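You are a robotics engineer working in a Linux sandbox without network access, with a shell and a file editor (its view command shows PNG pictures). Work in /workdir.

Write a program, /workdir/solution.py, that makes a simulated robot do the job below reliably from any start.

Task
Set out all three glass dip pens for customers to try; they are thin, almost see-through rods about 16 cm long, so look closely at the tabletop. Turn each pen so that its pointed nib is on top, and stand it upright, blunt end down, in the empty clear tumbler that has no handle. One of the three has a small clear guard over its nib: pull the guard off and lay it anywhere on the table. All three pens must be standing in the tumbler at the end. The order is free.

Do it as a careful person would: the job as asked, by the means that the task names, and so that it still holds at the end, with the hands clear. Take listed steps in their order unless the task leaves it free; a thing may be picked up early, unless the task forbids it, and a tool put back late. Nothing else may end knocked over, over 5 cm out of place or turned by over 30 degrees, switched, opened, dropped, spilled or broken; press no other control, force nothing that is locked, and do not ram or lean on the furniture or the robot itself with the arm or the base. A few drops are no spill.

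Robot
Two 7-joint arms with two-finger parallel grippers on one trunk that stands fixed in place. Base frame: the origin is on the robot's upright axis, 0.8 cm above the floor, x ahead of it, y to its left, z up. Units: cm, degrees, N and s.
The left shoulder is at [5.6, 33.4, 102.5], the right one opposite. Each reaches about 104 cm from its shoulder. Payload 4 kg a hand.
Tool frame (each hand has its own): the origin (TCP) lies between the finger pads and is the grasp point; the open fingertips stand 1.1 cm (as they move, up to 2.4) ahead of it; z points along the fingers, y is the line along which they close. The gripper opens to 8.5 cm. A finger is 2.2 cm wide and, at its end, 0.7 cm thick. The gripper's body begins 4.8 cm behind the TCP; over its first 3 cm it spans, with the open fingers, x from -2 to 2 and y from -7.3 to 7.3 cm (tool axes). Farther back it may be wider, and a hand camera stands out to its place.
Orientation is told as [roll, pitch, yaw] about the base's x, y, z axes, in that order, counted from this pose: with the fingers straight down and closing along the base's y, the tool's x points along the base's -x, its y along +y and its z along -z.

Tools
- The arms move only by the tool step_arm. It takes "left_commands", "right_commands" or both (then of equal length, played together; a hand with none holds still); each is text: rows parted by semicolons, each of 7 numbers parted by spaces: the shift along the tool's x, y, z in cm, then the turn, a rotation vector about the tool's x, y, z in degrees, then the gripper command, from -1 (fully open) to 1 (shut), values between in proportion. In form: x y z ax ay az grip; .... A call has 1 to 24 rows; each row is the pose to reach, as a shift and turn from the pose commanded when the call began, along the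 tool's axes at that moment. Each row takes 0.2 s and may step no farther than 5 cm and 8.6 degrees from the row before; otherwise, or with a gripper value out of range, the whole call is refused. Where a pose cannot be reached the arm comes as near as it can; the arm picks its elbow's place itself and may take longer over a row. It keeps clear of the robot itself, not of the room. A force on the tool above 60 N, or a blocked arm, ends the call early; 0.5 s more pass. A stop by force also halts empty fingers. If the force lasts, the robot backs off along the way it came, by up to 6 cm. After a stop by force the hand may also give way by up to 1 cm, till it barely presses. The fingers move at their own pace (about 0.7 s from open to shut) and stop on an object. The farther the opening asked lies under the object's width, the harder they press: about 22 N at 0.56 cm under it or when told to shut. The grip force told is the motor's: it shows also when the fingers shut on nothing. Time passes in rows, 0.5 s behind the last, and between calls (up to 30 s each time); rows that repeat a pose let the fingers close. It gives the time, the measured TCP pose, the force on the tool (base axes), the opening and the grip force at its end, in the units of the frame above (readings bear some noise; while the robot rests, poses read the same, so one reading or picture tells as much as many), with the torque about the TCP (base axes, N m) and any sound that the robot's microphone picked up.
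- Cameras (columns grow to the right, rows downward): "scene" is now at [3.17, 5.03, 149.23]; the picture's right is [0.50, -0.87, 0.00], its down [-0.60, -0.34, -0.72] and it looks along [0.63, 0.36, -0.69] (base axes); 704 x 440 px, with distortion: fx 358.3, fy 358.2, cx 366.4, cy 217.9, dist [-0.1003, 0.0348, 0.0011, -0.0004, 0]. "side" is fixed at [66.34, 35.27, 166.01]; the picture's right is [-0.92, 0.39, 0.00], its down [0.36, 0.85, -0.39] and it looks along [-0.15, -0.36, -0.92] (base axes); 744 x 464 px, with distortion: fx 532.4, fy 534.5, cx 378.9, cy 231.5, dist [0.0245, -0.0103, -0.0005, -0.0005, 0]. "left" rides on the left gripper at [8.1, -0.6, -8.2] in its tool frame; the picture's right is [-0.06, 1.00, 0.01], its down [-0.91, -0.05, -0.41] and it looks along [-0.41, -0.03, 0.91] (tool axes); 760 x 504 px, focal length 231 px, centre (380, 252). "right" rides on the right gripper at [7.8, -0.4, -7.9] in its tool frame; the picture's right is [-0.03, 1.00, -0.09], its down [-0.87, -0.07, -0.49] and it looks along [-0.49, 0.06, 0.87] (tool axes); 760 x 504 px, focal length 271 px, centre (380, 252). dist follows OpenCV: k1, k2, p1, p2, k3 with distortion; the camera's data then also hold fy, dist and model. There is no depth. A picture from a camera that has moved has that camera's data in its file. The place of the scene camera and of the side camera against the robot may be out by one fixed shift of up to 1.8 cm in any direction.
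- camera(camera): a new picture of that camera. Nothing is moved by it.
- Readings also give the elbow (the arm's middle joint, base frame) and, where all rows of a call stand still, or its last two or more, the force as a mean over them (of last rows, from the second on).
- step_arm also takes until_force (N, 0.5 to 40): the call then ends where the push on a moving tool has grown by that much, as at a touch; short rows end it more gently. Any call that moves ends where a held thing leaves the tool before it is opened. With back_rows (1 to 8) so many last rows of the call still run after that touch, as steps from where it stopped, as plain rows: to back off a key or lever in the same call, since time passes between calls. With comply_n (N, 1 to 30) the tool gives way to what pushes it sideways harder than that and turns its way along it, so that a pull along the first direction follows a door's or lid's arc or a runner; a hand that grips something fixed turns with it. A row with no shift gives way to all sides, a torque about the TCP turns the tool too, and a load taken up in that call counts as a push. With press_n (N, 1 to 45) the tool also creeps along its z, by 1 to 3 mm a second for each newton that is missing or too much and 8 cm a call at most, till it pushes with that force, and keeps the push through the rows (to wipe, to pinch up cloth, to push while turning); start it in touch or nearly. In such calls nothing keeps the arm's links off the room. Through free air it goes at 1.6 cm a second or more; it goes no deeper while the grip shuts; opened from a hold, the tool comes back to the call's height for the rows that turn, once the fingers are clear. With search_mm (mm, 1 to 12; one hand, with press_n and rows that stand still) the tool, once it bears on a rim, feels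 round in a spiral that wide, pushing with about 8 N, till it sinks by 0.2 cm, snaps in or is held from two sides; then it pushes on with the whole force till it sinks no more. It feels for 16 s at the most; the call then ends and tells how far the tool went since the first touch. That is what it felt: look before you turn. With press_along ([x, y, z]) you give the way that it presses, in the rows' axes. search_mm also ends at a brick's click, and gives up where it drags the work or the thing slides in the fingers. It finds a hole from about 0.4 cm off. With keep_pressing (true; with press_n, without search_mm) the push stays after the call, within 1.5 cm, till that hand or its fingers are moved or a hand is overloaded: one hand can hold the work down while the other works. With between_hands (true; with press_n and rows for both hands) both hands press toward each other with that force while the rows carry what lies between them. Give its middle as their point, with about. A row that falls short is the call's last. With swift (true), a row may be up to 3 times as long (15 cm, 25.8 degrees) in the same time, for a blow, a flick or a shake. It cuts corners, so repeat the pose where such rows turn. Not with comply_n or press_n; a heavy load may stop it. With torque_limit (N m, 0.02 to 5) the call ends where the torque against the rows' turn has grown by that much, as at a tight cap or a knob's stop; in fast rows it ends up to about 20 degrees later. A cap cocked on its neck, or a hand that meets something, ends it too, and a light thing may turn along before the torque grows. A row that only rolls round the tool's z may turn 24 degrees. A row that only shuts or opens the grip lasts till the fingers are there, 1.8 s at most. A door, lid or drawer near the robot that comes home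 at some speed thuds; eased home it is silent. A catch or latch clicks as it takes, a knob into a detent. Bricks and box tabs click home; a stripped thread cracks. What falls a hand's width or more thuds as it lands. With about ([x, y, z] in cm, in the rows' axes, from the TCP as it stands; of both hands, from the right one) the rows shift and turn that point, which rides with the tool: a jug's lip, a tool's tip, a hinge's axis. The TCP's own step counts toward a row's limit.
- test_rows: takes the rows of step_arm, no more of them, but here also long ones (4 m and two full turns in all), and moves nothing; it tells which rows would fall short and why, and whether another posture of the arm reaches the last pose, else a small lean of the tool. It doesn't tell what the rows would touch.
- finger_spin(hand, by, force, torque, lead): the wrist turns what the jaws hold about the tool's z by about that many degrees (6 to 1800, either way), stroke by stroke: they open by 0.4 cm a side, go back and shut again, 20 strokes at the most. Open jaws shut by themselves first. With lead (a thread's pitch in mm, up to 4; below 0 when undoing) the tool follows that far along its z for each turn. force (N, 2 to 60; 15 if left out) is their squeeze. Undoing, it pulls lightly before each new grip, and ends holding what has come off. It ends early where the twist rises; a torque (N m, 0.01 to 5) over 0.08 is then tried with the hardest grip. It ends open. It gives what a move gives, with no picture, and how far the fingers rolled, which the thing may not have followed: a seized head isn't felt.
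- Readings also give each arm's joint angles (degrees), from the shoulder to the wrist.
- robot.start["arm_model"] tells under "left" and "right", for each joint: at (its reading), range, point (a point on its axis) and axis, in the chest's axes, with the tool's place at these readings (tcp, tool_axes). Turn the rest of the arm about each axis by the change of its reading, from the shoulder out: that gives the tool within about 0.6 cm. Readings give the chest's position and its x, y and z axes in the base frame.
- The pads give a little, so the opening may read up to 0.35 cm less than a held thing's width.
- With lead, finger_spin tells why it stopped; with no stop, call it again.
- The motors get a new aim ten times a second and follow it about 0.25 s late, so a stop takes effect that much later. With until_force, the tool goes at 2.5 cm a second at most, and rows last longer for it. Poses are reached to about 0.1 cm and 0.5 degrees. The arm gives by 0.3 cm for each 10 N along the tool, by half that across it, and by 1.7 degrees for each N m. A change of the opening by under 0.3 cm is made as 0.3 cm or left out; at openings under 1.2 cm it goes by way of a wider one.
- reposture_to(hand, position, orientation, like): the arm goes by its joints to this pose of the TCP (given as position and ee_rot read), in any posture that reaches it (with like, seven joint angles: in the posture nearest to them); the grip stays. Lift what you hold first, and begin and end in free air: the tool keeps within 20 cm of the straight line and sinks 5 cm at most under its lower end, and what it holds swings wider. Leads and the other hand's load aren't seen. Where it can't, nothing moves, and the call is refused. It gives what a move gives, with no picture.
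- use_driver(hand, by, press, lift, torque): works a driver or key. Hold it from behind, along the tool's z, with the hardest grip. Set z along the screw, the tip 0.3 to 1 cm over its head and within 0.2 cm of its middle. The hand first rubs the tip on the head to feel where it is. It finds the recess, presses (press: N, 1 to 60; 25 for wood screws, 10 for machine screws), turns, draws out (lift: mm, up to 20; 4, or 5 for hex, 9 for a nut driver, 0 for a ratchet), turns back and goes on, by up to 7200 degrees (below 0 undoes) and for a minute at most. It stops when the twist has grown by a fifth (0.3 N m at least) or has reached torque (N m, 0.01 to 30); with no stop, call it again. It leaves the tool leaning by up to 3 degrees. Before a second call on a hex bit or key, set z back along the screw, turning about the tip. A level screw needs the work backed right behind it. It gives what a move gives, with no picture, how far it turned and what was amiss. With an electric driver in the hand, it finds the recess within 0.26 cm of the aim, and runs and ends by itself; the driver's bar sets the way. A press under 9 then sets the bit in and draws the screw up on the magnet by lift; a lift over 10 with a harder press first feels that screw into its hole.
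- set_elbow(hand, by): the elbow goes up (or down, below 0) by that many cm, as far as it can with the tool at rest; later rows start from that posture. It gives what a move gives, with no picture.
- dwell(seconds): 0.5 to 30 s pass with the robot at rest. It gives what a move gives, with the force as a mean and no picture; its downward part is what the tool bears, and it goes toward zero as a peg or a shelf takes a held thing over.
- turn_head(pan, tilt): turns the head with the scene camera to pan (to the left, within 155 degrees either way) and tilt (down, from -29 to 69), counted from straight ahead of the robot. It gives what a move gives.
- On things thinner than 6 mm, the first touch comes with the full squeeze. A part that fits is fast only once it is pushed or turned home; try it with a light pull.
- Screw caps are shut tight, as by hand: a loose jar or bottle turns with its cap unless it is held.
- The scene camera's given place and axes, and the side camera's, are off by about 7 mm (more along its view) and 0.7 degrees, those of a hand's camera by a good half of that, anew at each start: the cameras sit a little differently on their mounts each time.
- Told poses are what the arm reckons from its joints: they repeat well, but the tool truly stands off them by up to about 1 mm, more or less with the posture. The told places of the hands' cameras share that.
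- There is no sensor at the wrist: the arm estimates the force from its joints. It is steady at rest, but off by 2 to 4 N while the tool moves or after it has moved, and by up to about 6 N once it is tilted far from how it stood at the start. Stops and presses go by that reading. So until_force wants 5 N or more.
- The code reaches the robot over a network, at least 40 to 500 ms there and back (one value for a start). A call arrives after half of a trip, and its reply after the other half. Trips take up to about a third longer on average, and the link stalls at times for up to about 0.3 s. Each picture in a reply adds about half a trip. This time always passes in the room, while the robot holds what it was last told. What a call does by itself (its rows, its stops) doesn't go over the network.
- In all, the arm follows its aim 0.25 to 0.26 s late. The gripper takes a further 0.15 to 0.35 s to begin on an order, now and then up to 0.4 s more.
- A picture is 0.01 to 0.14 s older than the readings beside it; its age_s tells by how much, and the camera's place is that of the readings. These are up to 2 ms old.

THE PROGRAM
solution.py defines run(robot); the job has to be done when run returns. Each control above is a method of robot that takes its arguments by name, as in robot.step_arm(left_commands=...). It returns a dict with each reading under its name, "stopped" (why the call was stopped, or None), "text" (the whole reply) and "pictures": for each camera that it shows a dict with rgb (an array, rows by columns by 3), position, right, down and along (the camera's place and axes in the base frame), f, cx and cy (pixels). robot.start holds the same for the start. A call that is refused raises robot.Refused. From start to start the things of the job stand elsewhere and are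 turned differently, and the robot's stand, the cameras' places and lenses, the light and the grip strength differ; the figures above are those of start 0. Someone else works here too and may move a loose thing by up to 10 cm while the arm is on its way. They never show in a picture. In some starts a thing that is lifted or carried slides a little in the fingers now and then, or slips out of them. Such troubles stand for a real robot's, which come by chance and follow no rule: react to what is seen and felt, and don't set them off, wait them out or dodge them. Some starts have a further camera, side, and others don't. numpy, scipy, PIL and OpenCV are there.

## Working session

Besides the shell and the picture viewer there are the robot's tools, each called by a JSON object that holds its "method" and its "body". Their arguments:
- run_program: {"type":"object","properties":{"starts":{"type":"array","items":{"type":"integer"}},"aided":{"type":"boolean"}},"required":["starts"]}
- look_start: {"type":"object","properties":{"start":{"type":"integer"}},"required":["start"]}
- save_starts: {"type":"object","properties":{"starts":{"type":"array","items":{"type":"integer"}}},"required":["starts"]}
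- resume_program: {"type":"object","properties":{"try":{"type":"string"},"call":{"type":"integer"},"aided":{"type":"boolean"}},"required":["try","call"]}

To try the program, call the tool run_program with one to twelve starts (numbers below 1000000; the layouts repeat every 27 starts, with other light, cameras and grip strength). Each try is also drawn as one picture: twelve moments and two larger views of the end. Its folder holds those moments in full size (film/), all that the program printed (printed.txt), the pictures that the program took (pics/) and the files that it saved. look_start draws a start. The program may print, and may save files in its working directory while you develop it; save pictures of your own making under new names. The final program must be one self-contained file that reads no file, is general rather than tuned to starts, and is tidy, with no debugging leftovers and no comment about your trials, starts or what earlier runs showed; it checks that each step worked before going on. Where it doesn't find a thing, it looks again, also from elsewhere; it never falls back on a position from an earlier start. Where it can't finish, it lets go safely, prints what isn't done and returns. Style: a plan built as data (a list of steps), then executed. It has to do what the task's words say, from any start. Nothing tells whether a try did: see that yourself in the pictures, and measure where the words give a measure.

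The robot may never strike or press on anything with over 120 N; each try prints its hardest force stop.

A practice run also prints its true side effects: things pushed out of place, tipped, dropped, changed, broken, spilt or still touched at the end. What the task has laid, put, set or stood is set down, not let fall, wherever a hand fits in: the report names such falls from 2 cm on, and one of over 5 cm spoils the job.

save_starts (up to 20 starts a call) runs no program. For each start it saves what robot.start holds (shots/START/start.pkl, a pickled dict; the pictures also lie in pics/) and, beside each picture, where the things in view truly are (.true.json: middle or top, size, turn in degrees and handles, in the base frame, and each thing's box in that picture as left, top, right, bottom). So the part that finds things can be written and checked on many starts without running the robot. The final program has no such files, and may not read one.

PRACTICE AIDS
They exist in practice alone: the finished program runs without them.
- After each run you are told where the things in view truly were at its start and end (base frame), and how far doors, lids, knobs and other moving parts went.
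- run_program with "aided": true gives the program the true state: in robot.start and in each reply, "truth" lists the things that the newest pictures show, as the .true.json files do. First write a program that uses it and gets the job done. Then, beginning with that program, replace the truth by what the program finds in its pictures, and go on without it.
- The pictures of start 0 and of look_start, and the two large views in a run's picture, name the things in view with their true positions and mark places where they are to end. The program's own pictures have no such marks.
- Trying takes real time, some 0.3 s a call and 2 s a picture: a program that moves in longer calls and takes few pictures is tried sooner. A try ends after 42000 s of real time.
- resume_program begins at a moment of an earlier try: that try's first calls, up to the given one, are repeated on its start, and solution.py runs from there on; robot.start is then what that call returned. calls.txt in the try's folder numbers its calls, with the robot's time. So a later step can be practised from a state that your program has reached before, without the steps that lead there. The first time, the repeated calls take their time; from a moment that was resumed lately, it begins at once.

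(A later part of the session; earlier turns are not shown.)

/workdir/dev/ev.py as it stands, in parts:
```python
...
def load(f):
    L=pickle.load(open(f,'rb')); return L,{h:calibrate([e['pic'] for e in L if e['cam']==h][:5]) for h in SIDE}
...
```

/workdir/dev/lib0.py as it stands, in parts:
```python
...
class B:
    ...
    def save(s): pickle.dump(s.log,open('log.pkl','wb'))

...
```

```bash
cd /workdir && ls -la . dev runs && cat dev/s1_geo.py
```

```text
.:
total 3284
drwxr-xr-x  7 agent agent    4096 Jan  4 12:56 .
drwxr-xr-x 22 root  root     4096 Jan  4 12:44 ..
drwxr-xr-x  2 agent agent    4096 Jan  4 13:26 dev
-rw-r--r--  1 agent agent 3311266 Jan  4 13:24 m.png
-rw-r--r--  1 agent agent     534 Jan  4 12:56 mont.py
drwxr-xr-x  2 agent agent    4096 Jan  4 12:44 pics
drwxr-xr-x 19 agent agent    4096 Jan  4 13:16 runs
drwxr-xr-x 19 agent agent    4096 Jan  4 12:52 shots
-rw-r--r--  1 agent agent   11097 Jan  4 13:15 solution.py
drwxr-xr-x  3 agent agent    4096 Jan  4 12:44 start0
-rw-r--r--  1 agent agent     572 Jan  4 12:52 tr.py

dev:
total 92
drwxr-xr-x 2 agent agent  4096 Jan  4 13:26 .
drwxr-xr-x 7 agent agent  4096 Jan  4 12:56 ..
-rw-r--r-- 1 agent agent 11097 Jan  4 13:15 a1.py
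-rw-r--r-- 1 agent agent  1196 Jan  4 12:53 e1.py
-rw-r--r-- 1 agent agent  2498 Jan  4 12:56 e2.py
-rw-r--r-- 1 agent agent  1598 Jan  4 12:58 e3.py
-rw-r--r-- 1 agent agent   784 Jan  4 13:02 e4.py
-rw-r--r-- 1 agent agent   912 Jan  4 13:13 e5.py
-rw-r--r-- 1 agent agent  1079 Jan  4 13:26 ev.py
-rw-r--r-- 1 agent agent  2531 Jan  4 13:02 lib0.py
-rw-r--r-- 1 agent agent  2832 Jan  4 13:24 p0.py
-rw-r--r-- 1 agent agent  5083 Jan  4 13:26 s1_geo.py
-rw-r--r-- 1 agent agent 15942 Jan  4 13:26 s2_see.py
-rw-r--r-- 1 agent agent   395 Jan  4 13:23 t0.py
-rw-r--r-- 1 agent agent  1113 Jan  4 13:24 t1.py
-rw-r--r-- 1 agent agent  1280 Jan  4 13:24 t2.py
-rw-r--r-- 1 agent agent   882 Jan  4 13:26 t3.py

runs:
total 76
drwxr-xr-x 19 agent agent 4096 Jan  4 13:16 .
drwxr-xr-x  7 agent agent 4096 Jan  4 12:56 ..
drwxr-xr-x  4 agent agent 4096 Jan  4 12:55 002_start1
drwxr-xr-x  4 agent agent 4096 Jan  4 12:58 003_start1
drwxr-xr-x  4 agent agent 4096 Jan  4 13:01 004_start1
drwxr-xr-x  4 agent agent 4096 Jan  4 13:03 005_start1
drwxr-xr-x  4 agent agent 4096 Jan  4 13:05 006_start0
drwxr-xr-x  4 agent agent 4096 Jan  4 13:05 006_start2
drwxr-xr-x  4 agent agent 4096 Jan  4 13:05 006_start3
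drwxr-xr-x  4 agent agent 4096 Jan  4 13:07 007_start0
drwxr-xr-x  4 agent agent 4096 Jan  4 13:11 008_start0
drwxr-xr-x  4 agent agent 4096 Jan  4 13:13 009_start0
drwxr-xr-x  4 agent agent 4096 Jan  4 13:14 010_start0
drwxr-xr-x  4 agent agent 4096 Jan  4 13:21 011_start2
drwxr-xr-x  4 agent agent 4096 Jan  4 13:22 011_start3
drwxr-xr-x  4 agent agent 4096 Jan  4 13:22 011_start4
drwxr-xr-x  4 agent agent 4096 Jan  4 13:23 011_start5
drwxr-xr-x  4 agent agent 4096 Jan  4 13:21 011_start6
drwxr-xr-x  4 agent agent 4096 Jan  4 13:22 011_start7
"""Stand three glass dip pens, nib up, in the tumbler, and take the nib guard off.

The left hand picks a pen up and holds it out. The right hand pulls the guard off, if
there is one, and lays it down; then it takes the pen by its bulb and stands it in the
tumbler. All things are found with the hand cameras. Units: cm, degrees, N.
"""
import itertools
from copy import copy
from dataclasses import dataclass, replace

import cv2
import numpy as np
from scipy import ndimage, optimize
from scipy.spatial.distance import cdist
from scipy.spatial.transform import Rotation

UP = np.array([0.0, 0.0, 1.0])

# The robot.
SIDE = {"left": 1, "right": -1}
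OTHER = {"left": "right", "right": "left"}
FINGERS_DOWN = np.diag([-1.0, 1.0, -1.0])
SHOULDER = {hand: np.array([6.0, 33.0 * side, 102.5]) for hand, side in SIDE.items()}
UPPER_ARM, FOREARM, WRIST_TO_TCP = 42.1, 31.4, 31.0
REACH = UPPER_ARM + FOREARM - 1.3
FULL_OPENING = 8.5
PAD_TIP, PAD_HALF_WIDTH = 2.4, 1.1

# The things. Places on a pen are counted from its blunt end.
PEN_COUNT = 3
PEN_LENGTH, GUARDED_LENGTH, BULB = 15.8, 16.4, 11.3
SHAFT_OUTLINE = [(0, 0.17), (9, 0.42), (11.1, 0.55), (12.2, 0.4), (13.7, 0.45)]
OUTLINE = {False: np.array(SHAFT_OUTLINE + [(14.5, 0.35), (PEN_LENGTH, 0.0)]),
           True: np.array(SHAFT_OUTLINE + [(GUARDED_LENGTH, 0.42)])}
LYING_BUTT_HEIGHT, LYING_SLOPE = 0.17, 0.033
RIM_RADIUS, RIM_HEIGHT, TUMBLER_DEPTH = 3.35, 8.5, 7.3


# ---------------------------------------------------------------- geometry

def unit(vector):
    return vector / np.linalg.norm(vector, axis=-1, keepdims=True)


def turn(axis, degrees):
    return Rotation.from_rotvec(np.multiply(axis, degrees), degrees=True).as_matrix()


def heading(degrees):
    """The level unit vector (or vectors) at this bearing."""
    angle = np.radians(degrees)
    return np.stack([np.cos(angle), np.sin(angle), 0 * angle], -1)


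def bearing(vector):
    return np.degrees(np.arctan2(vector[1], vector[0]))


def attitude(yaw, tilt=0.0, roll=0.0):
    """Tool axes; with tilt above 0 the fingers point toward the camera's side."""
    return Rotation.from_euler("xyz", [roll, tilt, yaw], degrees=True).as_matrix() @ FINGERS_DOWN


@dataclass(eq=False)
class Pose:
    place: np.ndarray
    axes: np.ndarray

    @classmethod
    def putting(cls, tool_point, place, axes):
        """The pose with these axes that puts a point of the tool at a place."""
        return cls(place - axes @ tool_point, axes)

    def carry(self, points):
        return self.place + points @ self.axes.T

    def inverse(self):
        return Pose(-self.place @ self.axes, self.axes.T)

    def shifted(self, shift):
        return Pose(self.place + shift, self.axes)


@dataclass(eq=False)
class Pen:
    butt: np.ndarray
    axis: np.ndarray
    guarded: bool = False
    match: float = 0.0

    def at(self, along):
        return self.butt + np.multiply.outer(along, self.axis)

    def carried(self, pose):
        return replace(self, butt=pose.carry(self.butt), axis=pose.axes @ self.axis)

    def balls(self):
        outline = OUTLINE[self.guarded]
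        along = np.linspace(0, outline[-1, 0], 28)
        return np.column_stack([self.at(along), np.interp(along, *outline.T).clip(0.25)])


def lying_pen(middle, yaw, table_height):
    axis = unit(heading(yaw) + UP * LYING_SLOPE)
    butt = middle[:2] - axis[:2] * PEN_LENGTH / 2
    return Pen(np.append(butt, table_height + LYING_BUTT_HEIGHT), axis)


def gripper_balls(opening):
    """Balls (x, y, z, radius) in the tool frame that cover the fingers and their links."""
    h = opening / 2
    quarter = [(0.55, h + 0.35, 1.8, 0.75), (0.55, h + 0.5, 0.5, 0.85), (0, h + 0.8, -1.0, 1.4),
               (0.9, h + 1.0, -2.8, 1.3), (0, h + 2.4, -3.0, 1.6), (0, 0.8 * h + 3.4, -4.6, 1.7),
               (0, 0.5 * h + 4.4, -6.4, 1.7), (0, 5.0, -8.3, 1.7), (0, 0.5 * h + 1.3, -5.2, 2.2),
               (0, 2.0, -8.0, 2.8)]
    return np.array(sorted({(x * i, y * j, z, r) for x, y, z, r in quarter
                            for i in (-1, 1) for j in (-1, 1)}))


def hand_balls(opening):
    """The gripper with its camera and the wrist."""
    cameras = [(8.3, 0, -9.2, 2.9), (5, 0, -10, 2.0), (5, 2.5, -16.5, 3.0), (5, -2.5, -16.5, 3.0)]
    wrist = [(0, 0, -z, 4.6) for z in (12.5, 16, 20, 24)] + [(0, 0, -30, 6.5)]
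    return np.vstack([gripper_balls(opening), cameras, wrist])


def placed(balls, pose):
    return np.column_stack([pose.carry(balls[:, :3]), balls[:, 3]])


def gap_between(balls, others):
    return np.min(cdist(balls[:, :3], others[:, :3]) - balls[:, 3:] - others[:, 3])


def climb(score, start, steps):
    """Pattern search for a maximum; score rates many rows of parameters at once."""
    best = np.array(start, float)
    moves = np.array(list(itertools.product((0, -1, 1), repeat=len(best)))) * np.array(steps)
    for scale in (1, 0.5, 0.25, 0.125):
        for _ in range(15):
            choice = np.argmax(score(best + moves * scale))
            best = best + moves[choice] * scale
            if choice == 0:
                break
    return best
```

```bash
cd /workdir && cat dev/s2_see.py
```

```text
# ---------------------------------------------------------------- seeing

CELL = 0.2
MAP_CORNER = np.array([42.0, -62.0])
MAP = np.stack(np.meshgrid(np.arange(300), np.arange(600), indexing="ij"), -1) * CELL + MAP_CORNER
GOOD_RIM, GOOD_PEN = 0.3, 0.15


def blur(image, sigma):
    return cv2.GaussianBlur(image, (0, 0), sigma)


def mean_of_seen(values, axis=0, least=1):
    """The mean without the hidden (NaN) values; fewer than `least` seen ones count less."""
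    return np.nansum(values, axis) / np.maximum(np.isfinite(values).sum(axis), least)


class Camera:
    """A picture's camera, corrected by a shift and a turn on its mount."""

    def __init__(self, picture, mount):
        told = np.array([picture[name] for name in ("right", "down", "along")], float)
        self.axes = turn(mount[3:], 1) @ told
        self.eye = picture["position"] + mount[:3] @ told
        self.focal = picture["f"]
        self.centre = np.array([picture["cx"], picture["cy"]]) - 0.5

    def project(self, points):
        local = (points - self.eye) @ self.axes.T
        return self.centre + self.focal * local[..., :2] / np.maximum(local[..., 2:], 0.5)

    def rays(self, pixels):
        return unit((pixels - self.centre) / self.focal @ self.axes[:2] + self.axes[2])


def ray_misses(first, second, first_pixels, second_pixels):
    """By how many pixels the rays through matched points miss each other."""
    base = second.eye - first.eye
    rays = second.rays(second_pixels)
    normal, other_normal = np.cross(base, first.rays(first_pixels)), np.cross(base, rays)
    spread = np.sqrt(np.sum(normal ** 2 + other_normal ** 2, 1)) + 1e-9
    return first.focal * np.sum(normal * rays, 1) / spread


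def calibrate(pictures):
    """The correction of a hand camera's mount that makes its pictures agree."""
    mount = np.zeros(6)
    sift = cv2.SIFT_create(1500, contrastThreshold=0.02, enable_precise_upscale=True)
    features = [sift.detectAndCompute(np.uint8(np.mean(p["rgb"], 2)), None) for p in pictures]
    usable = [i for i, (points, _) in enumerate(features) if len(points) > 10]
    pairs = []
    for i, j in itertools.combinations(usable, 2):
        rivals = cv2.BFMatcher().knnMatch(features[i][1], features[j][1], k=2)
        matches = [best for best, second in rivals if best.distance < 0.75 * second.distance]
        here = np.reshape([features[i][0][m.queryIdx].pt for m in matches], (-1, 2))
        there = np.reshape([features[j][0][m.trainIdx].pt for m in matches], (-1, 2))
        miss = ray_misses(Camera(pictures[i], mount), Camera(pictures[j], mount), here, there)
        keep = (abs(miss) < 12) & (np.linalg.norm(here - there, axis=1) > 8)
        pairs.append((i, j, here[keep], there[keep]))

    def misses(trial):
        cameras = [Camera(picture, trial) for picture in pictures]
        return np.concatenate([ray_misses(cameras[i], cameras[j], here, there)
                               for i, j, here, there in pairs] + [0.7 * trial])

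    for tolerance in (3, 1, 0.4):
        mount = optimize.least_squares(misses, mount, loss="cauchy", f_scale=tolerance).x
    return mount


class View(Camera):
    """A picture as two maps from 0 to 1, with NaN where something is in the way.

    `sparkle` is fine detail above the picture's grain, which glass has and the table
    has not; `lines` marks thin dark lines such as the tumbler's rim.
    """

    def __init__(self, picture, mount, balls_in_the_way):
        super().__init__(picture, mount)
        rgb = np.asarray(picture["rgb"], np.float32)
        grey = np.log(rgb.mean(2) + 20)
        smooth = blur(grey, 0.7)
        energy = np.sqrt(blur((smooth - blur(grey, 1.5)) ** 2, 1.2)) + 1e-5
        unclipped = rgb.max(2) <= max(249, np.percentile(rgb.max(2), 30))
        lit = unclipped & (grey >= np.median(grey[unclipped]))
        grain = max(np.percentile(energy[lit], 40), 0.0015)
        self.sparkle = np.clip(np.log(energy / (1.5 * grain)) / 1.1, 0, 1)
        dark = cv2.morphologyEx(smooth, cv2.MORPH_BLACKHAT, np.ones((9, 9), np.uint8))
        self.lines = np.clip((dark - 0.03) / 0.2, 0, 1)
        self.hide_balls(balls_in_the_way)

    def sample(self, image, points):
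        pixels = self.project(points).astype(np.float32)
        grid = pixels.reshape(len(points), -1, 2)
        values = cv2.remap(image, grid, None, cv2.INTER_LINEAR, borderValue=np.nan)
        return values.reshape(points.shape[:-1])

    def hide(self, outlines):
        """Blank out what lies within each of these convex sets of points."""
        mask = np.zeros(self.sparkle.shape, np.uint8)
        for points in outlines:
            cv2.fillConvexPoly(mask, cv2.convexHull(np.int32(self.project(points).round())), 1)
        self.sparkle = np.where(mask, np.float32("nan"), self.sparkle)
        self.lines = np.where(mask, np.float32("nan"), self.lines)

    def hide_balls(self, balls, margin=0.25):
        ahead = balls[(balls[:, :3] - self.eye) @ self.axes[2] > 0.8 * balls[:, 3]]
        sphere = np.vstack([heading(np.arange(0, 360, 30)) * np.cos(a) + UP * np.sin(a)
                            for a in np.linspace(-1.3, 1.3, 7)])
        self.hide(ball[:3] + sphere * (ball[3] + margin) for ball in ahead)


def map_points(height, stride=1):
    cells = MAP[::stride, ::stride]
    return np.dstack([cells, np.full(cells.shape[:2], height)])


def find_table_height(views):
    """The height of the level plane on which the views' detail coincides best."""
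    crisp = [v.sparkle - blur(np.nan_to_num(v.sparkle), 8) for v in views]

    def agreement(height):
        layers = np.nan_to_num([v.sample(c, map_points(height, 3)) for v, c in zip(views, crisp)])
        return np.sum(layers.sum(0) ** 2 - (layers ** 2).sum(0))

    rough = max(np.arange(70, 92, 0.8), key=agreement)
    return max(rough + np.arange(-0.7, 0.8, 0.1), key=agreement) - 0.1


def rim_match(views, rims):
    """How well rims (rows of x, y, z, radius) lie on thin dark lines, from 0 to 1."""
    around = heading(np.arange(0, 360, 5))
    radii = rims[:, 3, None, None, None] + np.array([0, -0.55, 0.55])[:, None, None]
    points = rims[:, None, None, :3] + radii * around
    values = np.concatenate([view.sample(view.lines, points) for view in views], -1)
    return mean_of_seen(values[:, 0] - values[:, 1:].mean(1), 1, least=0.7 * len(around))


def find_rim(views, height):
    """The middle of the tumbler's rim, which is at about this height, or None."""
    layers = [view.sample(view.lines, map_points(height)) for view in views]
    lines = mean_of_seen(layers, least=len(views) / 3)
    off_ring = np.hypot(*np.mgrid[-24:25, -24:25]) * CELL - RIM_RADIUS
    narrow, wide = (np.exp(-0.5 * (off_ring / sigma) ** 2) for sigma in (0.15, 0.45))
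    rings = cv2.filter2D(lines, -1, narrow / narrow.sum() - wide / wide.sum())
    steps = [0.15, 0.15, 0.15, 0.05] if len(views) > 1 else [0.15, 0.15, 0, 0.05]
    rims = np.array([climb(lambda rows: rim_match(views, rows), [*MAP[cell], height, RIM_RADIUS], steps)
                     for cell in peaks(rings, 3)])
    matches = rim_match(views, rims) * (abs(rims[:, 3] / RIM_RADIUS - 1) < 0.12)
    return rims[np.argmax(matches), :3] if matches.max() > GOOD_RIM else None


def peaks(scores, count):
    """The map cells of the highest local maxima."""
    tops = np.where(scores == ndimage.maximum_filter(scores, 9), scores, -np.inf)
    return [np.unravel_index(i, scores.shape) for i in np.argsort(-tops, axis=None)[:count]]


def outline_score(views, butts, axes, guarded, spacing=0.2):
    """For many pen poses: the evidence that sparkle fills just the pen's outline, and the
    most that it could be, given what is hidden."""
    outline = OUTLINE[guarded]
    evidence = most = 0
    for view in views:
        sight = butts + axes * PEN_LENGTH / 2 - view.eye
        sideways = np.cross(axes, unit(sight))
        squareness = np.linalg.norm(sideways, axis=1) + 1e-6
        halo = 1.5 * np.linalg.norm(sight.mean(0)) / view.focal
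        edges = np.linspace(-halo, outline[-1, 0] + halo, round(PEN_LENGTH / spacing))
        along = (edges[1:] + edges[:-1]) / 2
        radius = np.interp(along, *outline.T)[:, None] + halo
        across = np.hstack([radius * np.linspace(-0.8, 0.8, 5), (radius + 0.3) * [-1, 1]])
        points = (butts[:, None, None] + along[:, None, None] * axes[:, None, None]
                  + across[..., None] * (sideways / squareness[:, None])[:, None, None])
        values = view.sample(view.sparkle, points)
        gain = values[..., :5].mean(2) - 0.4 - 0.5 * np.nan_to_num(values[..., 5:]).mean(2)
        area = 2 * radius[:, 0] * np.diff(edges) * squareness[:, None]
        evidence = evidence + np.nansum(gain * area, 1)
        most = most + 0.6 * np.sum(np.isfinite(gain) * area, 1)
    return evidence, most


def fit_pen(views, pen, freedoms, starts=None, stiffness=0.0):
    """Move a pen onto its picture. Each freedom is a pair of shifts, of butt and tip.

    Returns the evidence and the pen, whose match runs from -0.7 (bare table) to 1.
    """
    freedoms = np.array(freedoms)

    def poses(rows):
        butts = pen.butt + rows @ freedoms[:, 0]
        return butts, unit(pen.at(PEN_LENGTH) + rows @ freedoms[:, 1] - butts)

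    def score(rows):
        return outline_score(views, *poses(rows), pen.guarded)[0] - np.sum(stiffness * rows ** 2, 1)

    starts = np.zeros((1, len(freedoms))) if starts is None else np.array(starts, float)
    butts, axes = poses(climb(score, starts[np.argmax(score(starts))], 0.24)[None])
    evidence, most = outline_score(views, butts, axes, pen.guarded)
    return evidence[0], Pen(butts[0], axes[0], pen.guarded, evidence[0] / max(most[0], 1.5))


def fit_lying_pen(views, middle, yaw, table_height):
    """The pen that lies about there: either way round, with or without the guard."""
    fits = []
    for way, guarded in itertools.product((0, 180), (False, True)):
        pen = replace(lying_pen(middle, yaw + way, table_height), guarded=guarded)
        ahead, aside = heading(yaw), heading(yaw + 90)
        starts = itertools.product(np.arange(-2, 2.1, 0.5), (-0.4, 0, 0.4), (-0.4, 0, 0.4))
        fits.append(fit_pen(views, pen, [(ahead, ahead), (aside, 0 * UP), (0 * UP, aside)], list(starts)))
    return max(fits, key=lambda fit: fit[0])[1]


def fit_held_pen(views, pen, grip_at, closing_axis):
    """Where a held pen is now: it may have slid or swung between the pads."""
    normal = unit(np.cross(pen.axis, closing_axis))
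    butt_share, tip_share = -grip_at / 10, (PEN_LENGTH - grip_at) / 10
    freedoms = [(pen.axis, pen.axis), (normal * butt_share, normal * tip_share), (normal, normal),
                (closing_axis * butt_share, closing_axis * tip_share)]
    starts = itertools.product(np.arange(-3, 3.1, 0.3), np.arange(-4.2, 4.3, 0.3), [0], [0])
    return fit_pen(views, pen, freedoms, list(starts), np.array([0.02, 0.05, 2.0, 0.5]))


def find_standing_pens(views, rim):
    """The pens that have their foot in the tumbler and lean on its rim."""
    views = [copy(view) for view in views]
    ring = rim + heading(np.arange(0, 360, 4)) * RIM_RADIUS
    for view in views:
        view.hide_balls(np.column_stack([ring, np.full(len(ring), 0.2)]))
    feet = np.vstack([heading(np.arange(0, 360, step)) * radius
                      for radius, step in ((2.7, 15), (1.8, 24), (0.8, 60))])
    rests = heading(np.arange(0, 360, 5)) * (RIM_RADIUS - 0.65)
    butts = np.repeat(rim + feet - UP * TUMBLER_DEPTH, len(rests), 0)
    axes = unit(np.tile(rim + rests, (len(feet), 1)) - butts)
    freedoms = [pair for way in np.eye(3)[:2] for pair in ((way, 0 * way), (0 * way, way))]
    pens = []
    while len(pens) < PEN_COUNT:
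        best = np.argmax(outline_score(views, butts, axes, False, spacing=0.6)[0])
        evidence, pen = fit_pen(views, Pen(butts[best], axes[best]), freedoms)
        if pen.match < GOOD_PEN or evidence < 0.6 * len(views):
            break
        pens.append(pen)
        for view in views:
            view.hide_balls(pen.balls())
    return pens


class Table:
    """The table top as the views show it: its front edge, its bare part and the pens on it."""

    def __init__(self, views, height, rim, standing):
        views = [copy(view) for view in views]
        ring = rim + heading(np.arange(0, 360, 15)) * (RIM_RADIUS + 0.7)
        for view in views:
            view.hide([np.vstack([ring, ring - UP * RIM_HEIGHT])])
            for pen in standing:
                view.hide_balls(pen.balls(), 0.5)
        layers = np.array([view.sample(view.sparkle, map_points(height + 0.3)) for view in views])
        sparkle = mean_of_seen(layers)
        self.inward = self.distance_from_edge(sparkle)
        known = np.isfinite(layers).any(0) | (np.linalg.norm(MAP - rim[:2], axis=2) < 12)
        patches, _ = ndimage.label(known & (self.inward > 0) & (blur(sparkle, 1) < 0.5))
        bare = patches == 1 + np.argmax(np.bincount(patches.ravel(), minlength=2)[1:])
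        self.pens = self.find_pens(views, height, sparkle, bare)
        for pen in self.pens:
            distances = cdist(MAP.reshape(-1, 2), pen.balls()[:, :2])
            bare |= distances.min(1).reshape(bare.shape) < 1.5
        heaps, _ = ndimage.label(~bare & (self.inward > 1.5))
        clutter = (heaps > 0) & (np.bincount(heaps.ravel())[heaps] * CELL ** 2 > 25)
        self.room = ndimage.distance_transform_edt(~ndimage.binary_opening(heaps > 0, iterations=2)) * CELL
        self.off_clutter = (ndimage.distance_transform_edt(~clutter)
                            - ndimage.distance_transform_edt(clutter)) * CELL

    @staticmethod
    def distance_from_edge(sparkle):
        """Each cell's distance behind the front edge, the longest line with bare top behind it."""
        lines = []
        for yaw in np.arange(-20, 20.1, 0.5):
            depth = MAP @ heading(yaw)[:2]
            bins = np.int32(depth / CELL).ravel()
            profile = np.bincount(bins, sparkle.ravel()) / np.maximum(np.bincount(bins), 400)
            drop = profile[:-8] - profile[8:]
            lines.append((drop.max(), yaw, (np.argmax(drop) + 0.5) * CELL))
        _, yaw, offset = max(lines)
        return MAP @ heading(yaw)[:2] - offset

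    @staticmethod
    def find_pens(views, height, sparkle, bare):
        """Pen-long streaks of sparkle with bare table on both sides."""
        offsets = np.stack(np.mgrid[-42:43, -42:43], -1) * CELL
        yaws = np.arange(0, 180, 3)
        streaks = []
        for yaw in yaws:
            along, across = offsets @ heading(yaw)[:2], offsets @ heading(yaw + 90)[:2]

            def band(image, aside):
                kernel = (abs(along) < PEN_LENGTH / 2) * np.exp(-0.5 * ((across - aside) / 0.2) ** 2)
                return cv2.filter2D(np.float32(image), -1, kernel / kernel.sum())

            clear = np.minimum(band(bare, -1.8), band(bare, 1.8)) > 0.4
            streaks.append(clear * (band(sparkle, 0) - (band(sparkle, -1.3) + band(sparkle, 1.3)) / 2))
        strength, direction = np.max(streaks, 0), yaws[np.argmax(streaks, 0)]
        pens = []
        for _ in range(2 * PEN_COUNT):
            cell = np.unravel_index(np.argmax(strength), strength.shape)
            if strength[cell] < 0.25:
                break
            pen = fit_lying_pen(views, MAP[cell], direction[cell], height)
            trace = np.vstack([pen.balls()[:, :2], MAP[cell]])
            strength[cdist(MAP.reshape(-1, 2), trace).min(1).reshape(bare.shape) < 1.0] = 0
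            if pen.match > 0:
                pens.append(pen)
                for view in views:
                    view.hide_balls(pen.balls())
        return pens

    @staticmethod
    def read(values, points):
        """A map's values under these points."""
        cells = np.int32(np.round((points[..., :2] - MAP_CORNER) / CELL))
        cells = np.clip(cells, 0, np.array(values.shape) - 1)
        return values[cells[..., 0], cells[..., 1]]
```

```bash
cd /workdir && cat dev/a1.py; cat dev/ev.py; cat dev/t3.py; cat mont.py
```

```text
import numpy as np, pickle, itertools
from scipy.spatial.transform import Rotation
UP=np.array([0,0,1.]); DOWN=np.diag([-1.,1.,-1.]); SIDE={'left':1,'right':-1}
def turn(axis,deg): return Rotation.from_rotvec(np.asarray(axis,float)*np.radians(deg)).as_matrix()
def attitude(yaw,tilt=0.,roll=0.): return Rotation.from_euler('xyz',[roll,tilt,yaw],degrees=True).as_matrix()@DOWN
def angles(hand,R):
    x,y,z,w=Rotation.from_matrix(R@DOWN).as_quat(); s=SIDE[hand]; yaw=s*((s*2*np.degrees(np.arctan2(z,w))+20)%360-20)
    return np.array([*Rotation.from_matrix(R@DOWN@turn(UP,-yaw)).as_rotvec(degrees=True)[:2],yaw])
def unangles(e): return turn([e[0],e[1],0],1)@turn(UP,e[2])@DOWN
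def heading(d): return np.array([np.cos(np.radians(d)),np.sin(np.radians(d)),0])
def between(hand,a,b,step,ang):
    e0,e1=angles(hand,a[1]),angles(hand,b[1])
    n=int(max(1,np.ceil(np.linalg.norm(b[0]-a[0])/step),np.ceil(np.linalg.norm(e1-e0)/ang)))
    return [(a[0]+(b[0]-a[0])*f,unangles(e0+(e1-e0)*f)) for f in np.arange(1,n+1)/n]
BALLS=np.array([(0,s*y,z,r) for s in(-1,1) for y,z,r in((1.2,1.2,1.3),(1.6,-.8,1.4),(2.8,-2.8,1.9),(4.4,-5,2.1),(4.4,-7,2.1))]+[(0,0,-5.5,2.6),(0,0,-9,4.2),(8,0,-8.3,3.2),(5,0,-9,2),(5,2.5,-16,3),(5,-2.5,-16,3)]+[(0,0,-z,4.8) for z in(13,17,21,25)]+[(0,0,-31,6.5)],float)
class Lost(Exception): pass
class B:
    def __init__(s,robot):
        s.r=robot; s.last=robot.start; s.g={'left':-1.,'right':-1.}; s.log=[]; s.truth=robot.start.get('truth'); s.k=0
    def pose(s,h): return np.array(s.last[h+'_position']),attitude(*s.last[h+'_ee_rot'][::-1])
    def take(s,r):
        s.last={**s.last,**r}; s.k+=1
        ex=[l for l in r['text'].split('\n')[17:] if not l.startswith(("chest","head","left joints","right joints","right_","left_")) and 'changed by as much' not in l and 'picture' not in l]
        if ex: print('  !',s.k,r['t'],ex)
        return r
    def move(s,h,*poses,w=None,step=3.,ang=7.,**kw):
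        if w is not None: s.g[h]=float(np.clip(1-2*w/8.5,-1,1))
        path=[s.pose(h)]
        for q in poses: path+=between(h,path[-1],q,step,ang)
        path=path[1:]+path[-1:]
        for i in range(0,len(path),24):
            p0,R0=s.pose(h)
            rows=';'.join(' '.join('%.3f'%v for v in [*(R0.T@(p-p0)),*Rotation.from_matrix(R0.T@R).as_rotvec(degrees=True),s.g[h]]) for p,R in path[i:i+24])
            r=s.take(s.r.step_arm(**{h+'_commands':rows},**kw))
            if r['stopped']:
                if 'changed by as much' not in r['stopped']: print('  STOP',r['stopped'],s.pose(h)[0]); raise Lost()
                return True
            if 'out of reach' in r['text']: break
        e=np.linalg.norm(s.pose(h)[0]-path[-1][0])
        if e>.5: print('  SHORT',h,e,r[h+'_joint angles'])
        return False
    def pic(s,c,tag=''):
        r=s.take(s.r.camera(camera=c)); p=r['pictures'][c]; s.truth=r['truth']
        s.log.append(dict(cam=c,tag=tag,pic=p,truth=r.get('truth'),read={k:v for k,v in s.last.items() if k not in('pictures','truth','arm_model')}))
        return p
    def things(s,n): return [t for t in s.truth if t['name']==n]
def axis_of(t): return turn(UP,t['yaw'])@[0,np.sin(np.radians(t['tilt'])),np.cos(np.radians(t['tilt']))]
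def look(h,C,X):
    s=SIDE[h]; d=X-C; R=attitude(90*s,12+np.degrees(np.arctan2(-s*d[1],-d[2])),-s*32); return C-R@[8,0,-8.2],R
def run(robot):
    b=B(robot)
    try: job(b,robot)
    finally: pickle.dump(b.log,open('log.pkl','wb'))
def job(b,robot):
    pens=sorted(b.things('glass pen'),key=lambda t:t['centre'][0]); gl=b.things('rinse glass')[0]; zt=gl['foot_top_z'][0]
    W=dict(T=np.array([*gl['centre'][:2],zt]),n=0); O=np.array(pens[1]['centre']); A=turn(UP,pens[1]['yaw']-180)
    def upd():
        g=b.things('rinse glass')
        if g:
            T=np.array([*g[0]['centre'][:2],zt])
            if np.linalg.norm(T-W['T'])>.25: print('  TUMBLER MOVED',W['T'],T,b.last['t'])
            W['T']=T
    def gap(pose,extra=None):
        B_=BALLS if extra is None else np.vstack([BALLS,extra])
        P=pose[0]+B_[:,:3]@pose[1].T-W['T']; R,H=(3.6,8.5) if W['n']==0 else (5,17)
        return np.min(np.hypot(np.maximum(np.hypot(P[:,0],P[:,1])-R,0),np.maximum(P[:,2]-H,0))-B_[:,3])
    def reach(h,pose): return np.linalg.norm(pose[0]-30.95*pose[1][:,2]-[6,33*SIDE[h],102.5])
    def travel(h,goal,extra=None,**kw):
        a=b.pose(h); need=min(2.5,gap(a,extra)-.2,gap(goal,extra)-.2)
        for z in (0,10,14,18,22,26,30,33):
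            way=[(np.array([*q[0][:2],max(q[0][2],zt+z)]),q[1]) for q in (a,goal)]+[goal]
            path=[a]
            for q in way: path+=between(h,path[-1],q,1.5,7)
            if min(gap(q,extra) for q in path)>=need: break
        b.move(h,*way,**kw)
    home={h:(np.array([50,32*SIDE[h],108.]),attitude(70*SIDE[h],15)) for h in SIDE}
    for h in SIDE:
        s=SIDE[h]
        b.take(robot.reposture_to(hand=h,position=[48,24*s,112],orientation=[0,0,15*s],like=[10,15,0,75,0,90,150]))
    for h in SIDE:
        s=SIDE[h]
        for p,yaw,tilt in (([60,22,110],15,-20),([66,20,104],15,0),([68,22,101],50,15),([68,24,100],90,25),([66,28,98],90,45)):
            b.move(h,(np.array(p)*[1,s,1.],attitude(yaw*s,tilt)),w=2.5); b.pic(h,'survey'); upd()
        b.move(h,home[h])
    def inhand(h,tag):
        p,R=b.pose(h); t=min(b.things('glass pen'),key=lambda t:np.linalg.norm(t['centre']-p))
        c=np.array(t['centre']); print('  inhand',tag,b.last['t'],(R.T@(c-p)).round(2),(R.T@axis_of(t)).round(2),b.last[h+'_grip_width'],b.last[h+'_grasp_force']); upd(); return c,axis_of(t)
    todo=[dict(c=np.array(t['centre']),guard=i==1) for i,t in enumerate(pens)]
    todo.sort(key=lambda q:np.linalg.norm(q['c']-W['T'])); others=[]
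    for attempt in range(6):
        if not todo: break
        q=todo[0]; c=q['c']; n=heading(-90)
        try:
            for hgt in (10,4,4):
                RL=attitude(np.degrees(np.arctan2(-n[1],-n[0])),25); hl=np.array([-.6,0,2.2]); pl=c-1.6*n-RL@hl
                if hgt==4 and q.get('ok'): break
                travel('left',(pl+UP*hgt-n*3,RL),w=2.5); b.pic('left','near'); upd()
                L=[t for t in b.things('glass pen') if t['tilt']>70 and all(np.linalg.norm(t['centre']-o['c'])>.5 for o in todo[1:])]
                t=min(L,key=lambda t:np.linalg.norm(t['centre']-c)); mv=np.linalg.norm(t['centre']-c)
                if mv>.3: print('  PEN MOVED',c,t,b.last['t'])
                q['ok']=hgt==4 and mv<.3
                c=q['c']=np.array(t['centre']); n=axis_of(t)*[1,1,0]; n*=-np.sign(n[1])
            q['ok']=False
            b.move('left',(pl+UP*.9,RL)); b.move('left',(pl-UP*.8,RL),step=.15,until_force=6)
            p,_=b.pose('left'); b.move('left',(p+UP*.15,RL)); b.move('left',w=0); b.pic('left','grasp'); inhand('left','grasp')
            if b.last['left_grip_width']<.2: raise Lost()
            b.move('left',(p+UP*3.5,RL),step=1)
            ex=np.array([[*(hl+RL.T@n*k),.6] for k in np.linspace(-6.3,9.5,9)]); best=None
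            hr=np.array([0,0,1.2])
            for u,v,H,yaw,pitch in itertools.product((2,5,8),range(-32,10,4),(4,8,12,16,20),(90,70),(0,20)):
                S=O+A@np.array([u,v,0.]); S[2]=zt+H; R1=attitude(yaw,25+pitch); m=R1@RL.T@n; R2=attitude(yaw-180,58-pitch); R3=attitude(yaw-180,45-pitch)
                P1=(S-R1@hl,R1); P2=(S+m*5-R2@hr,R2); P3=(S+m*13-R2@hr,R2)
                if reach('left',P1)>71 or reach('right',P2)>71 or min(gap(P1,ex),gap(P2),gap(P3))<2.5: continue
                near=min([np.linalg.norm(((S+m*1.5-o['c'])*[1,.4,0])) for o in todo[1:]]+[np.linalg.norm((S+m*1.5-o)*[1,.5,0]) for o in others]+[7])
                cost=H+.1*pitch+.05*(90-yaw)-near+.05*abs(v)+.3*abs(u-5)
                if best is None or cost<best[0]: best=(cost,S,P1,R2,R3,m,(u,v,H,yaw,pitch))
            _,S,P1,R2,R3,m,info=best; print('spot',info,b.last['t'])
            travel('left',P1,ex,step=2); b.pic('left','held'); c,m=inhand('left','spot')
            if q['guard']:
                hg=np.array([-.5,0,1.8])
                travel('right',(c+m*11.5-R3@hg,R3),w=2.5); b.pic('right','pre'); b.pic('left','pre'); c,m=inhand('left','pre')
                b.move('right',(c+m*7.65-R3@hg,R3),step=1); b.move('right',w=0); b.move('right',(c+m*11-R3@hg,R3),step=.5)
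                print('  guard w',b.last['right_grip_width']); q['guard']=False; b.pic('left','pulled'); inhand('left','pulled')
                R4=attitude(-115,45)
                G=[O+A@[11,v,0] for v in range(-60,0,3)]; G=[g for g in G if gap((g+UP*2,R4))>3 and reach('right',(g+UP*2,R4))<71 and np.linalg.norm((g-S)[:2])>14 and g[1]<S[1]-8]
                g=min(G,key=lambda g:np.linalg.norm(g-c)); g[2]=zt+2.47; others.append(g)
                travel('right',(g+UP*3,R4),step=2); b.move('right',(g+UP*.8,R4)); b.move('right',(g-UP*.8,R4),step=.15,until_force=6); b.move('right',w=2.); b.move('right',(g+UP*4-R4[:,2]*3,R4),step=1); b.pic('right','laid')
            travel('right',(c+m*11-R2@hr,R2),w=2.5); b.pic('right','pre'); b.pic('left','pre'); c,m=inhand('left','pre')
            b.move('right',(c+m*3.4-R2@hr,R2),step=1); b.move('right',w=0); print('  F',b.last['left_ft_force'],b.last['right_ft_force']); b.move('left',w=2.5)
            p,R=b.pose('left'); b.move('left',(p-R[:,2]*5-m*2,R),step=1.5); travel('left',home['left'])
            b.pic('right','taken'); inhand('right','taken')
            p,R=b.pose('right'); mt=R.T@m; ex=np.array([[*(hr+mt*k),.6] for k in np.linspace(-11.3,4.5,9)])
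            b.move('right',(np.array([p[0],p[1],max(p[2],zt+15)]),R))
            psi=np.degrees(np.arctan2(W['T'][1]+33,W['T'][0]-6))-25; psi=min(psi,-5); RP=attitude(psi,-30)
            def at(foot,R): return (foot-R@(hr-mt*11.3),R)
            travel('right',at(W['T']+UP*(20 if W['n'] else 12),attitude(psi,-45)),ex)
            b.move('right',at(W['T']+UP*11,RP)); b.pic('right','over'); c,_=inhand('right','over')
            d=heading(psi+(0,115,-115)[W['n']]); foot=W['T']+d*2.3
            b.move('right',at(foot+UP*10,RP)); b.move('right',at(foot+UP*2.5,RP),step=.5,until_force=6); b.move('right',at(foot-UP*.5,RP),step=.15,until_force=5)
            p,R=b.pose('right'); L=(p+R@hr)[2]-zt-1.15; print('  L',L)
            R=turn(np.cross(UP,d),4.3)@RP; b.move('right',(foot+UP*1.25+R@mt*L-R@hr,R),step=.5,ang=3); b.pic('right','in')
            b.move('right',w=1.6); p,R=b.pose('right'); b.move('right',w=2.2); b.move('right',(p-R[:,2]*10,R),step=1); W['n']+=1; todo.pop(0)
            b.pic('right','back'); p,R=b.pose('right'); b.move('right',(p+UP*1,R))
            for dy in (9,-9): b.move('right',look('right',W['T']+[-4,dy,33],W['T']+UP*9)); b.pic('right','stood'); upd()
            print('stood',[(t['centre'],t['tilt']) for t in b.things('glass pen')],b.last['right_joint angles'])
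            travel('right',home['right'])
        except Lost:
            b.take(robot.dwell(seconds=3)); b.pic('left','lost');b.pic('right','lost'); b.pic('scene','lost')
            print('LOST',[t for t in b.truth if t['name'] in('glass pen','nib guard')])
            for h in SIDE:
                p,R=b.pose(h); b.move(h,(p+UP*4,R),w=2.5); travel(h,home[h])
import pickle,glob,time,sys,os
D=os.path.dirname(os.path.abspath(__file__))
exec(open(D+'/s1_geo.py').read()+open(D+'/s2_see.py').read())
np.set_printoptions(suppress=True,linewidth=200,precision=2,legacy='1.25')
def axis_of(t): return turn(UP,t['yaw'])@[0,np.sin(np.radians(t['tilt'])),np.cos(np.radians(t['tilt']))]
def pose_of(e,h): return Pose(np.array(e['read'][h+'_position']),attitude(*e['read'][h+'_ee_rot'][::-1]))
def view_of(e,M):
    h=e['cam'];o=OTHER[h]
    v=View(e['pic'],M[h],np.vstack([placed(gripper_balls(e['read'][h+'_grip_width']),pose_of(e,h)),placed(hand_balls(e['read'][o+'_grip_width']),pose_of(e,o))])); v.rgb=e['pic']['rgb']; return v
def load(f):
    L=pickle.load(open(f,'rb')); return L,{h:calibrate([e['pic'] for e in L if e['cam']==h][:5]) for h in SIDE}
def T(e,n): return [t for t in e['truth'] if t['name']==n]
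def perr(p,truth):
    c=p.at(7.9); t=min(truth,key=lambda t:np.linalg.norm(t['centre']-c)); a=axis_of(t)
    return '%s a%.1f m%.2f%s'%(c-t['centre'],np.degrees(np.arccos(np.clip(a@p.axis,-1,1))),p.match,' G' if p.guarded else '')
from ev import *
for f in sorted(glob.glob('../runs/011_*/log.pkl')):
    L,M=load(f); E=[e for e in L if e['tag']=='survey']; V=[view_of(e,M) for e in E]
    g=[t for e in E for t in T(e,'rinse glass')][0]; zt=g['foot_top_z'][0]
    t0=time.time(); z=find_table_height(V); rim=find_rim(V,z+8.5); t1=time.time(); tb=Table(V,z,rim,[])
    print(f[8:18],'dz %.2f'%(z-zt),'rim',rim-[*g['centre'][:2],zt+8.5],[perr(p,[t for e in E for t in T(e,'glass pen')]) for p in tb.pens],'%.1f %.1f'%(t1-t0,time.time()-t1))
    E=[e for e in L if e['tag']=='stood']
    for i in (0,2,4):
        V=[view_of(e,M) for e in E[i:i+2]]; t0=time.time(); rim=find_rim(V,z+8.5); P=find_standing_pens(V,rim)
        print('   ',rim-[*T(E[i],'rinse glass')[0]['centre'][:2],zt+8.5],rim_match(V,np.array([[*rim,3.35]])),[perr(p,T(E[i],'glass pen')+T(E[i+1],'glass pen')) for p in P],'%.1f'%(time.time()-t0))
import sys,glob
from PIL import Image,ImageDraw
cols=int(sys.argv[1]); sc=float(sys.argv[2]); fs=[f for a in sys.argv[3:] for f in sorted(glob.glob(a))]
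w,h=int(760*sc),int(504*sc)
W=Image.new('RGB',(w*cols,h*((len(fs)+cols-1)//cols)))
for i,f in enumerate(fs):
    m=Image.open(f).convert('RGB'); m=m.resize((int(m.width*sc),int(m.height*sc)),Image.LANCZOS); ImageDraw.Draw(m).text((3,3),f.replace('runs/','').replace('pics/',''),fill=(0,255,255)); W.paste(m,(w*(i%cols),h*(i//cols)))
W.save('/workdir/m.png'); print(len(fs),W.size)
```

```bash
cd /workdir && ls runs/011_start3 runs/011_start3/pics | head -90; cat > dev/show.py <<'EOF'
import sys,pickle,numpy as np
from PIL import Image,ImageDraw
def montage(ims,cols,sc,labels=None,out='/workdir/m.png'):
    ims=[Image.fromarray(np.uint8(i)) if isinstance(i,np.ndarray) else i for i in ims]
    w,h=int(max(i.width for i in ims)*sc),int(max(i.height for i in ims)*sc)
    W=Image.new('RGB',(w*cols,h*((len(ims)+cols-1)//cols)))
    for i,m in enumerate(ims):
        m=m.convert('RGB').resize((int(m.width*sc),int(m.height*sc)),Image.LANCZOS)
        if labels: ImageDraw.Draw(m).text((3,3),labels[i],fill=(0,255,255))
        W.paste(m,(w*(i%cols),h*(i//cols)))
    W.save(out); print(len(ims),W.size)
if __name__=='__main__':
    L=pickle.load(open(sys.argv[1],'rb')); idx=eval(sys.argv[4])
    montage([L[i]['pic']['rgb'] for i in idx],int(sys.argv[2]),float(sys.argv[3]),['%d %s %s'%(i,L[i]['cam'],L[i]['tag']) for i in idx])
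EOF
python - <<'EOF'
import pickle
L=pickle.load(open('/workdir/runs/011_start3/log.pkl','rb'))
print([(i,e['cam'][0],e['tag']) for i,e in enumerate(L)])
EOF
python dev/show.py runs/011_start3/log.pkl 3 0.7 "range(10,22)"
```

```text
runs/011_start3:
calls.txt
film
film.png
log.pkl
pics
printed.txt
solution.py

runs/011_start3/pics:
000_left.json
000_left.png
000_right.json
000_right.png
000_scene.json
000_scene.png
000_side.json
000_side.png
005_left.json
005_left.png
007_left.json
007_left.png
010_left.json
010_left.png
012_left.json
012_left.png
014_left.json
014_left.png
018_right.json
018_right.png
020_right.json
020_right.png
023_right.json
023_right.png
025_right.json
025_right.png
027_right.json
027_right.png
031_left.json
031_left.png
034_left.json
034_left.png
040_left.json
040_left.png
045_left.json
045_left.png
048_right.json
048_right.png
049_left.json
049_left.png
054_left.json
054_left.png
061_right.json
061_right.png
064_right.json
064_right.png
065_left.json
065_left.png
073_right.json
073_right.png
078_right.json
078_right.png
084_right.json
084_right.png
089_right.json
089_right.png
093_right.json
093_right.png
095_right.json
095_right.png
099_left.json
099_left.png
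101_left.json
101_left.png
107_left.json
107_left.png
112_left.json
112_left.png
114_right.json
114_right.png
115_left.json
115_left.png
123_right.json
123_right.png
127_right.json
127_right.png
134_right.json
134_right.png
138_right.json
138_right.png
[(0, 'l', 'survey'), (1, 'l', 'survey'), (2, 'l', 'survey'), (3, 'l', 'survey'), (4, 'l', 'survey'), (5, 'r', 'survey'), (6, 'r', 'survey'), (7, 'r', 'survey'), (8, 'r', 'survey'), (9, 'r', 'survey'), (10, 'l', 'near'), (11, 'l', 'near'), (12, 'l', 'grasp'), (13, 'l', 'held'), (14, 'r', 'pre'), (15, 'l', 'pre'), (16, 'l', 'pulled'), (17, 'r', 'laid'), (18, 'r', 'pre'), (19, 'l', 'pre'), (20, 'r', 'taken'), (21, 'r', 'over'), (22, 'r', 'in'), (23, 'r', 'back'), (24, 'r', 'stood'), (25, 'r', 'stood'), (26, 'l', 'near'), (27, 'l', 'near'), (28, 'l', 'grasp'), (29, 'l', 'held'), (30, 'r', 'pre'), (31, 'l', 'pre'), (32, 'r', 'taken'), (33, 'r', 'over'), (34, 'r', 'in'), (35, 'r', 'back'), (36, 'r', 'stood'), (37, 'r', 'stood'), (38, 'l', 'near'), (39, 'l', 'near'), (40, 'l', 'grasp'), (41, 'l', 'held'), (42, 'r', 'pre'), (43, 'l', 'pre'), (44, 'r', 'taken'), (45, 'r', 'over'), (46, 'r', 'in'), (47, 'r', 'back'), (48, 'r', 'stood'), (49, 'r', 'stood')]
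12 (1596, 1408)
```

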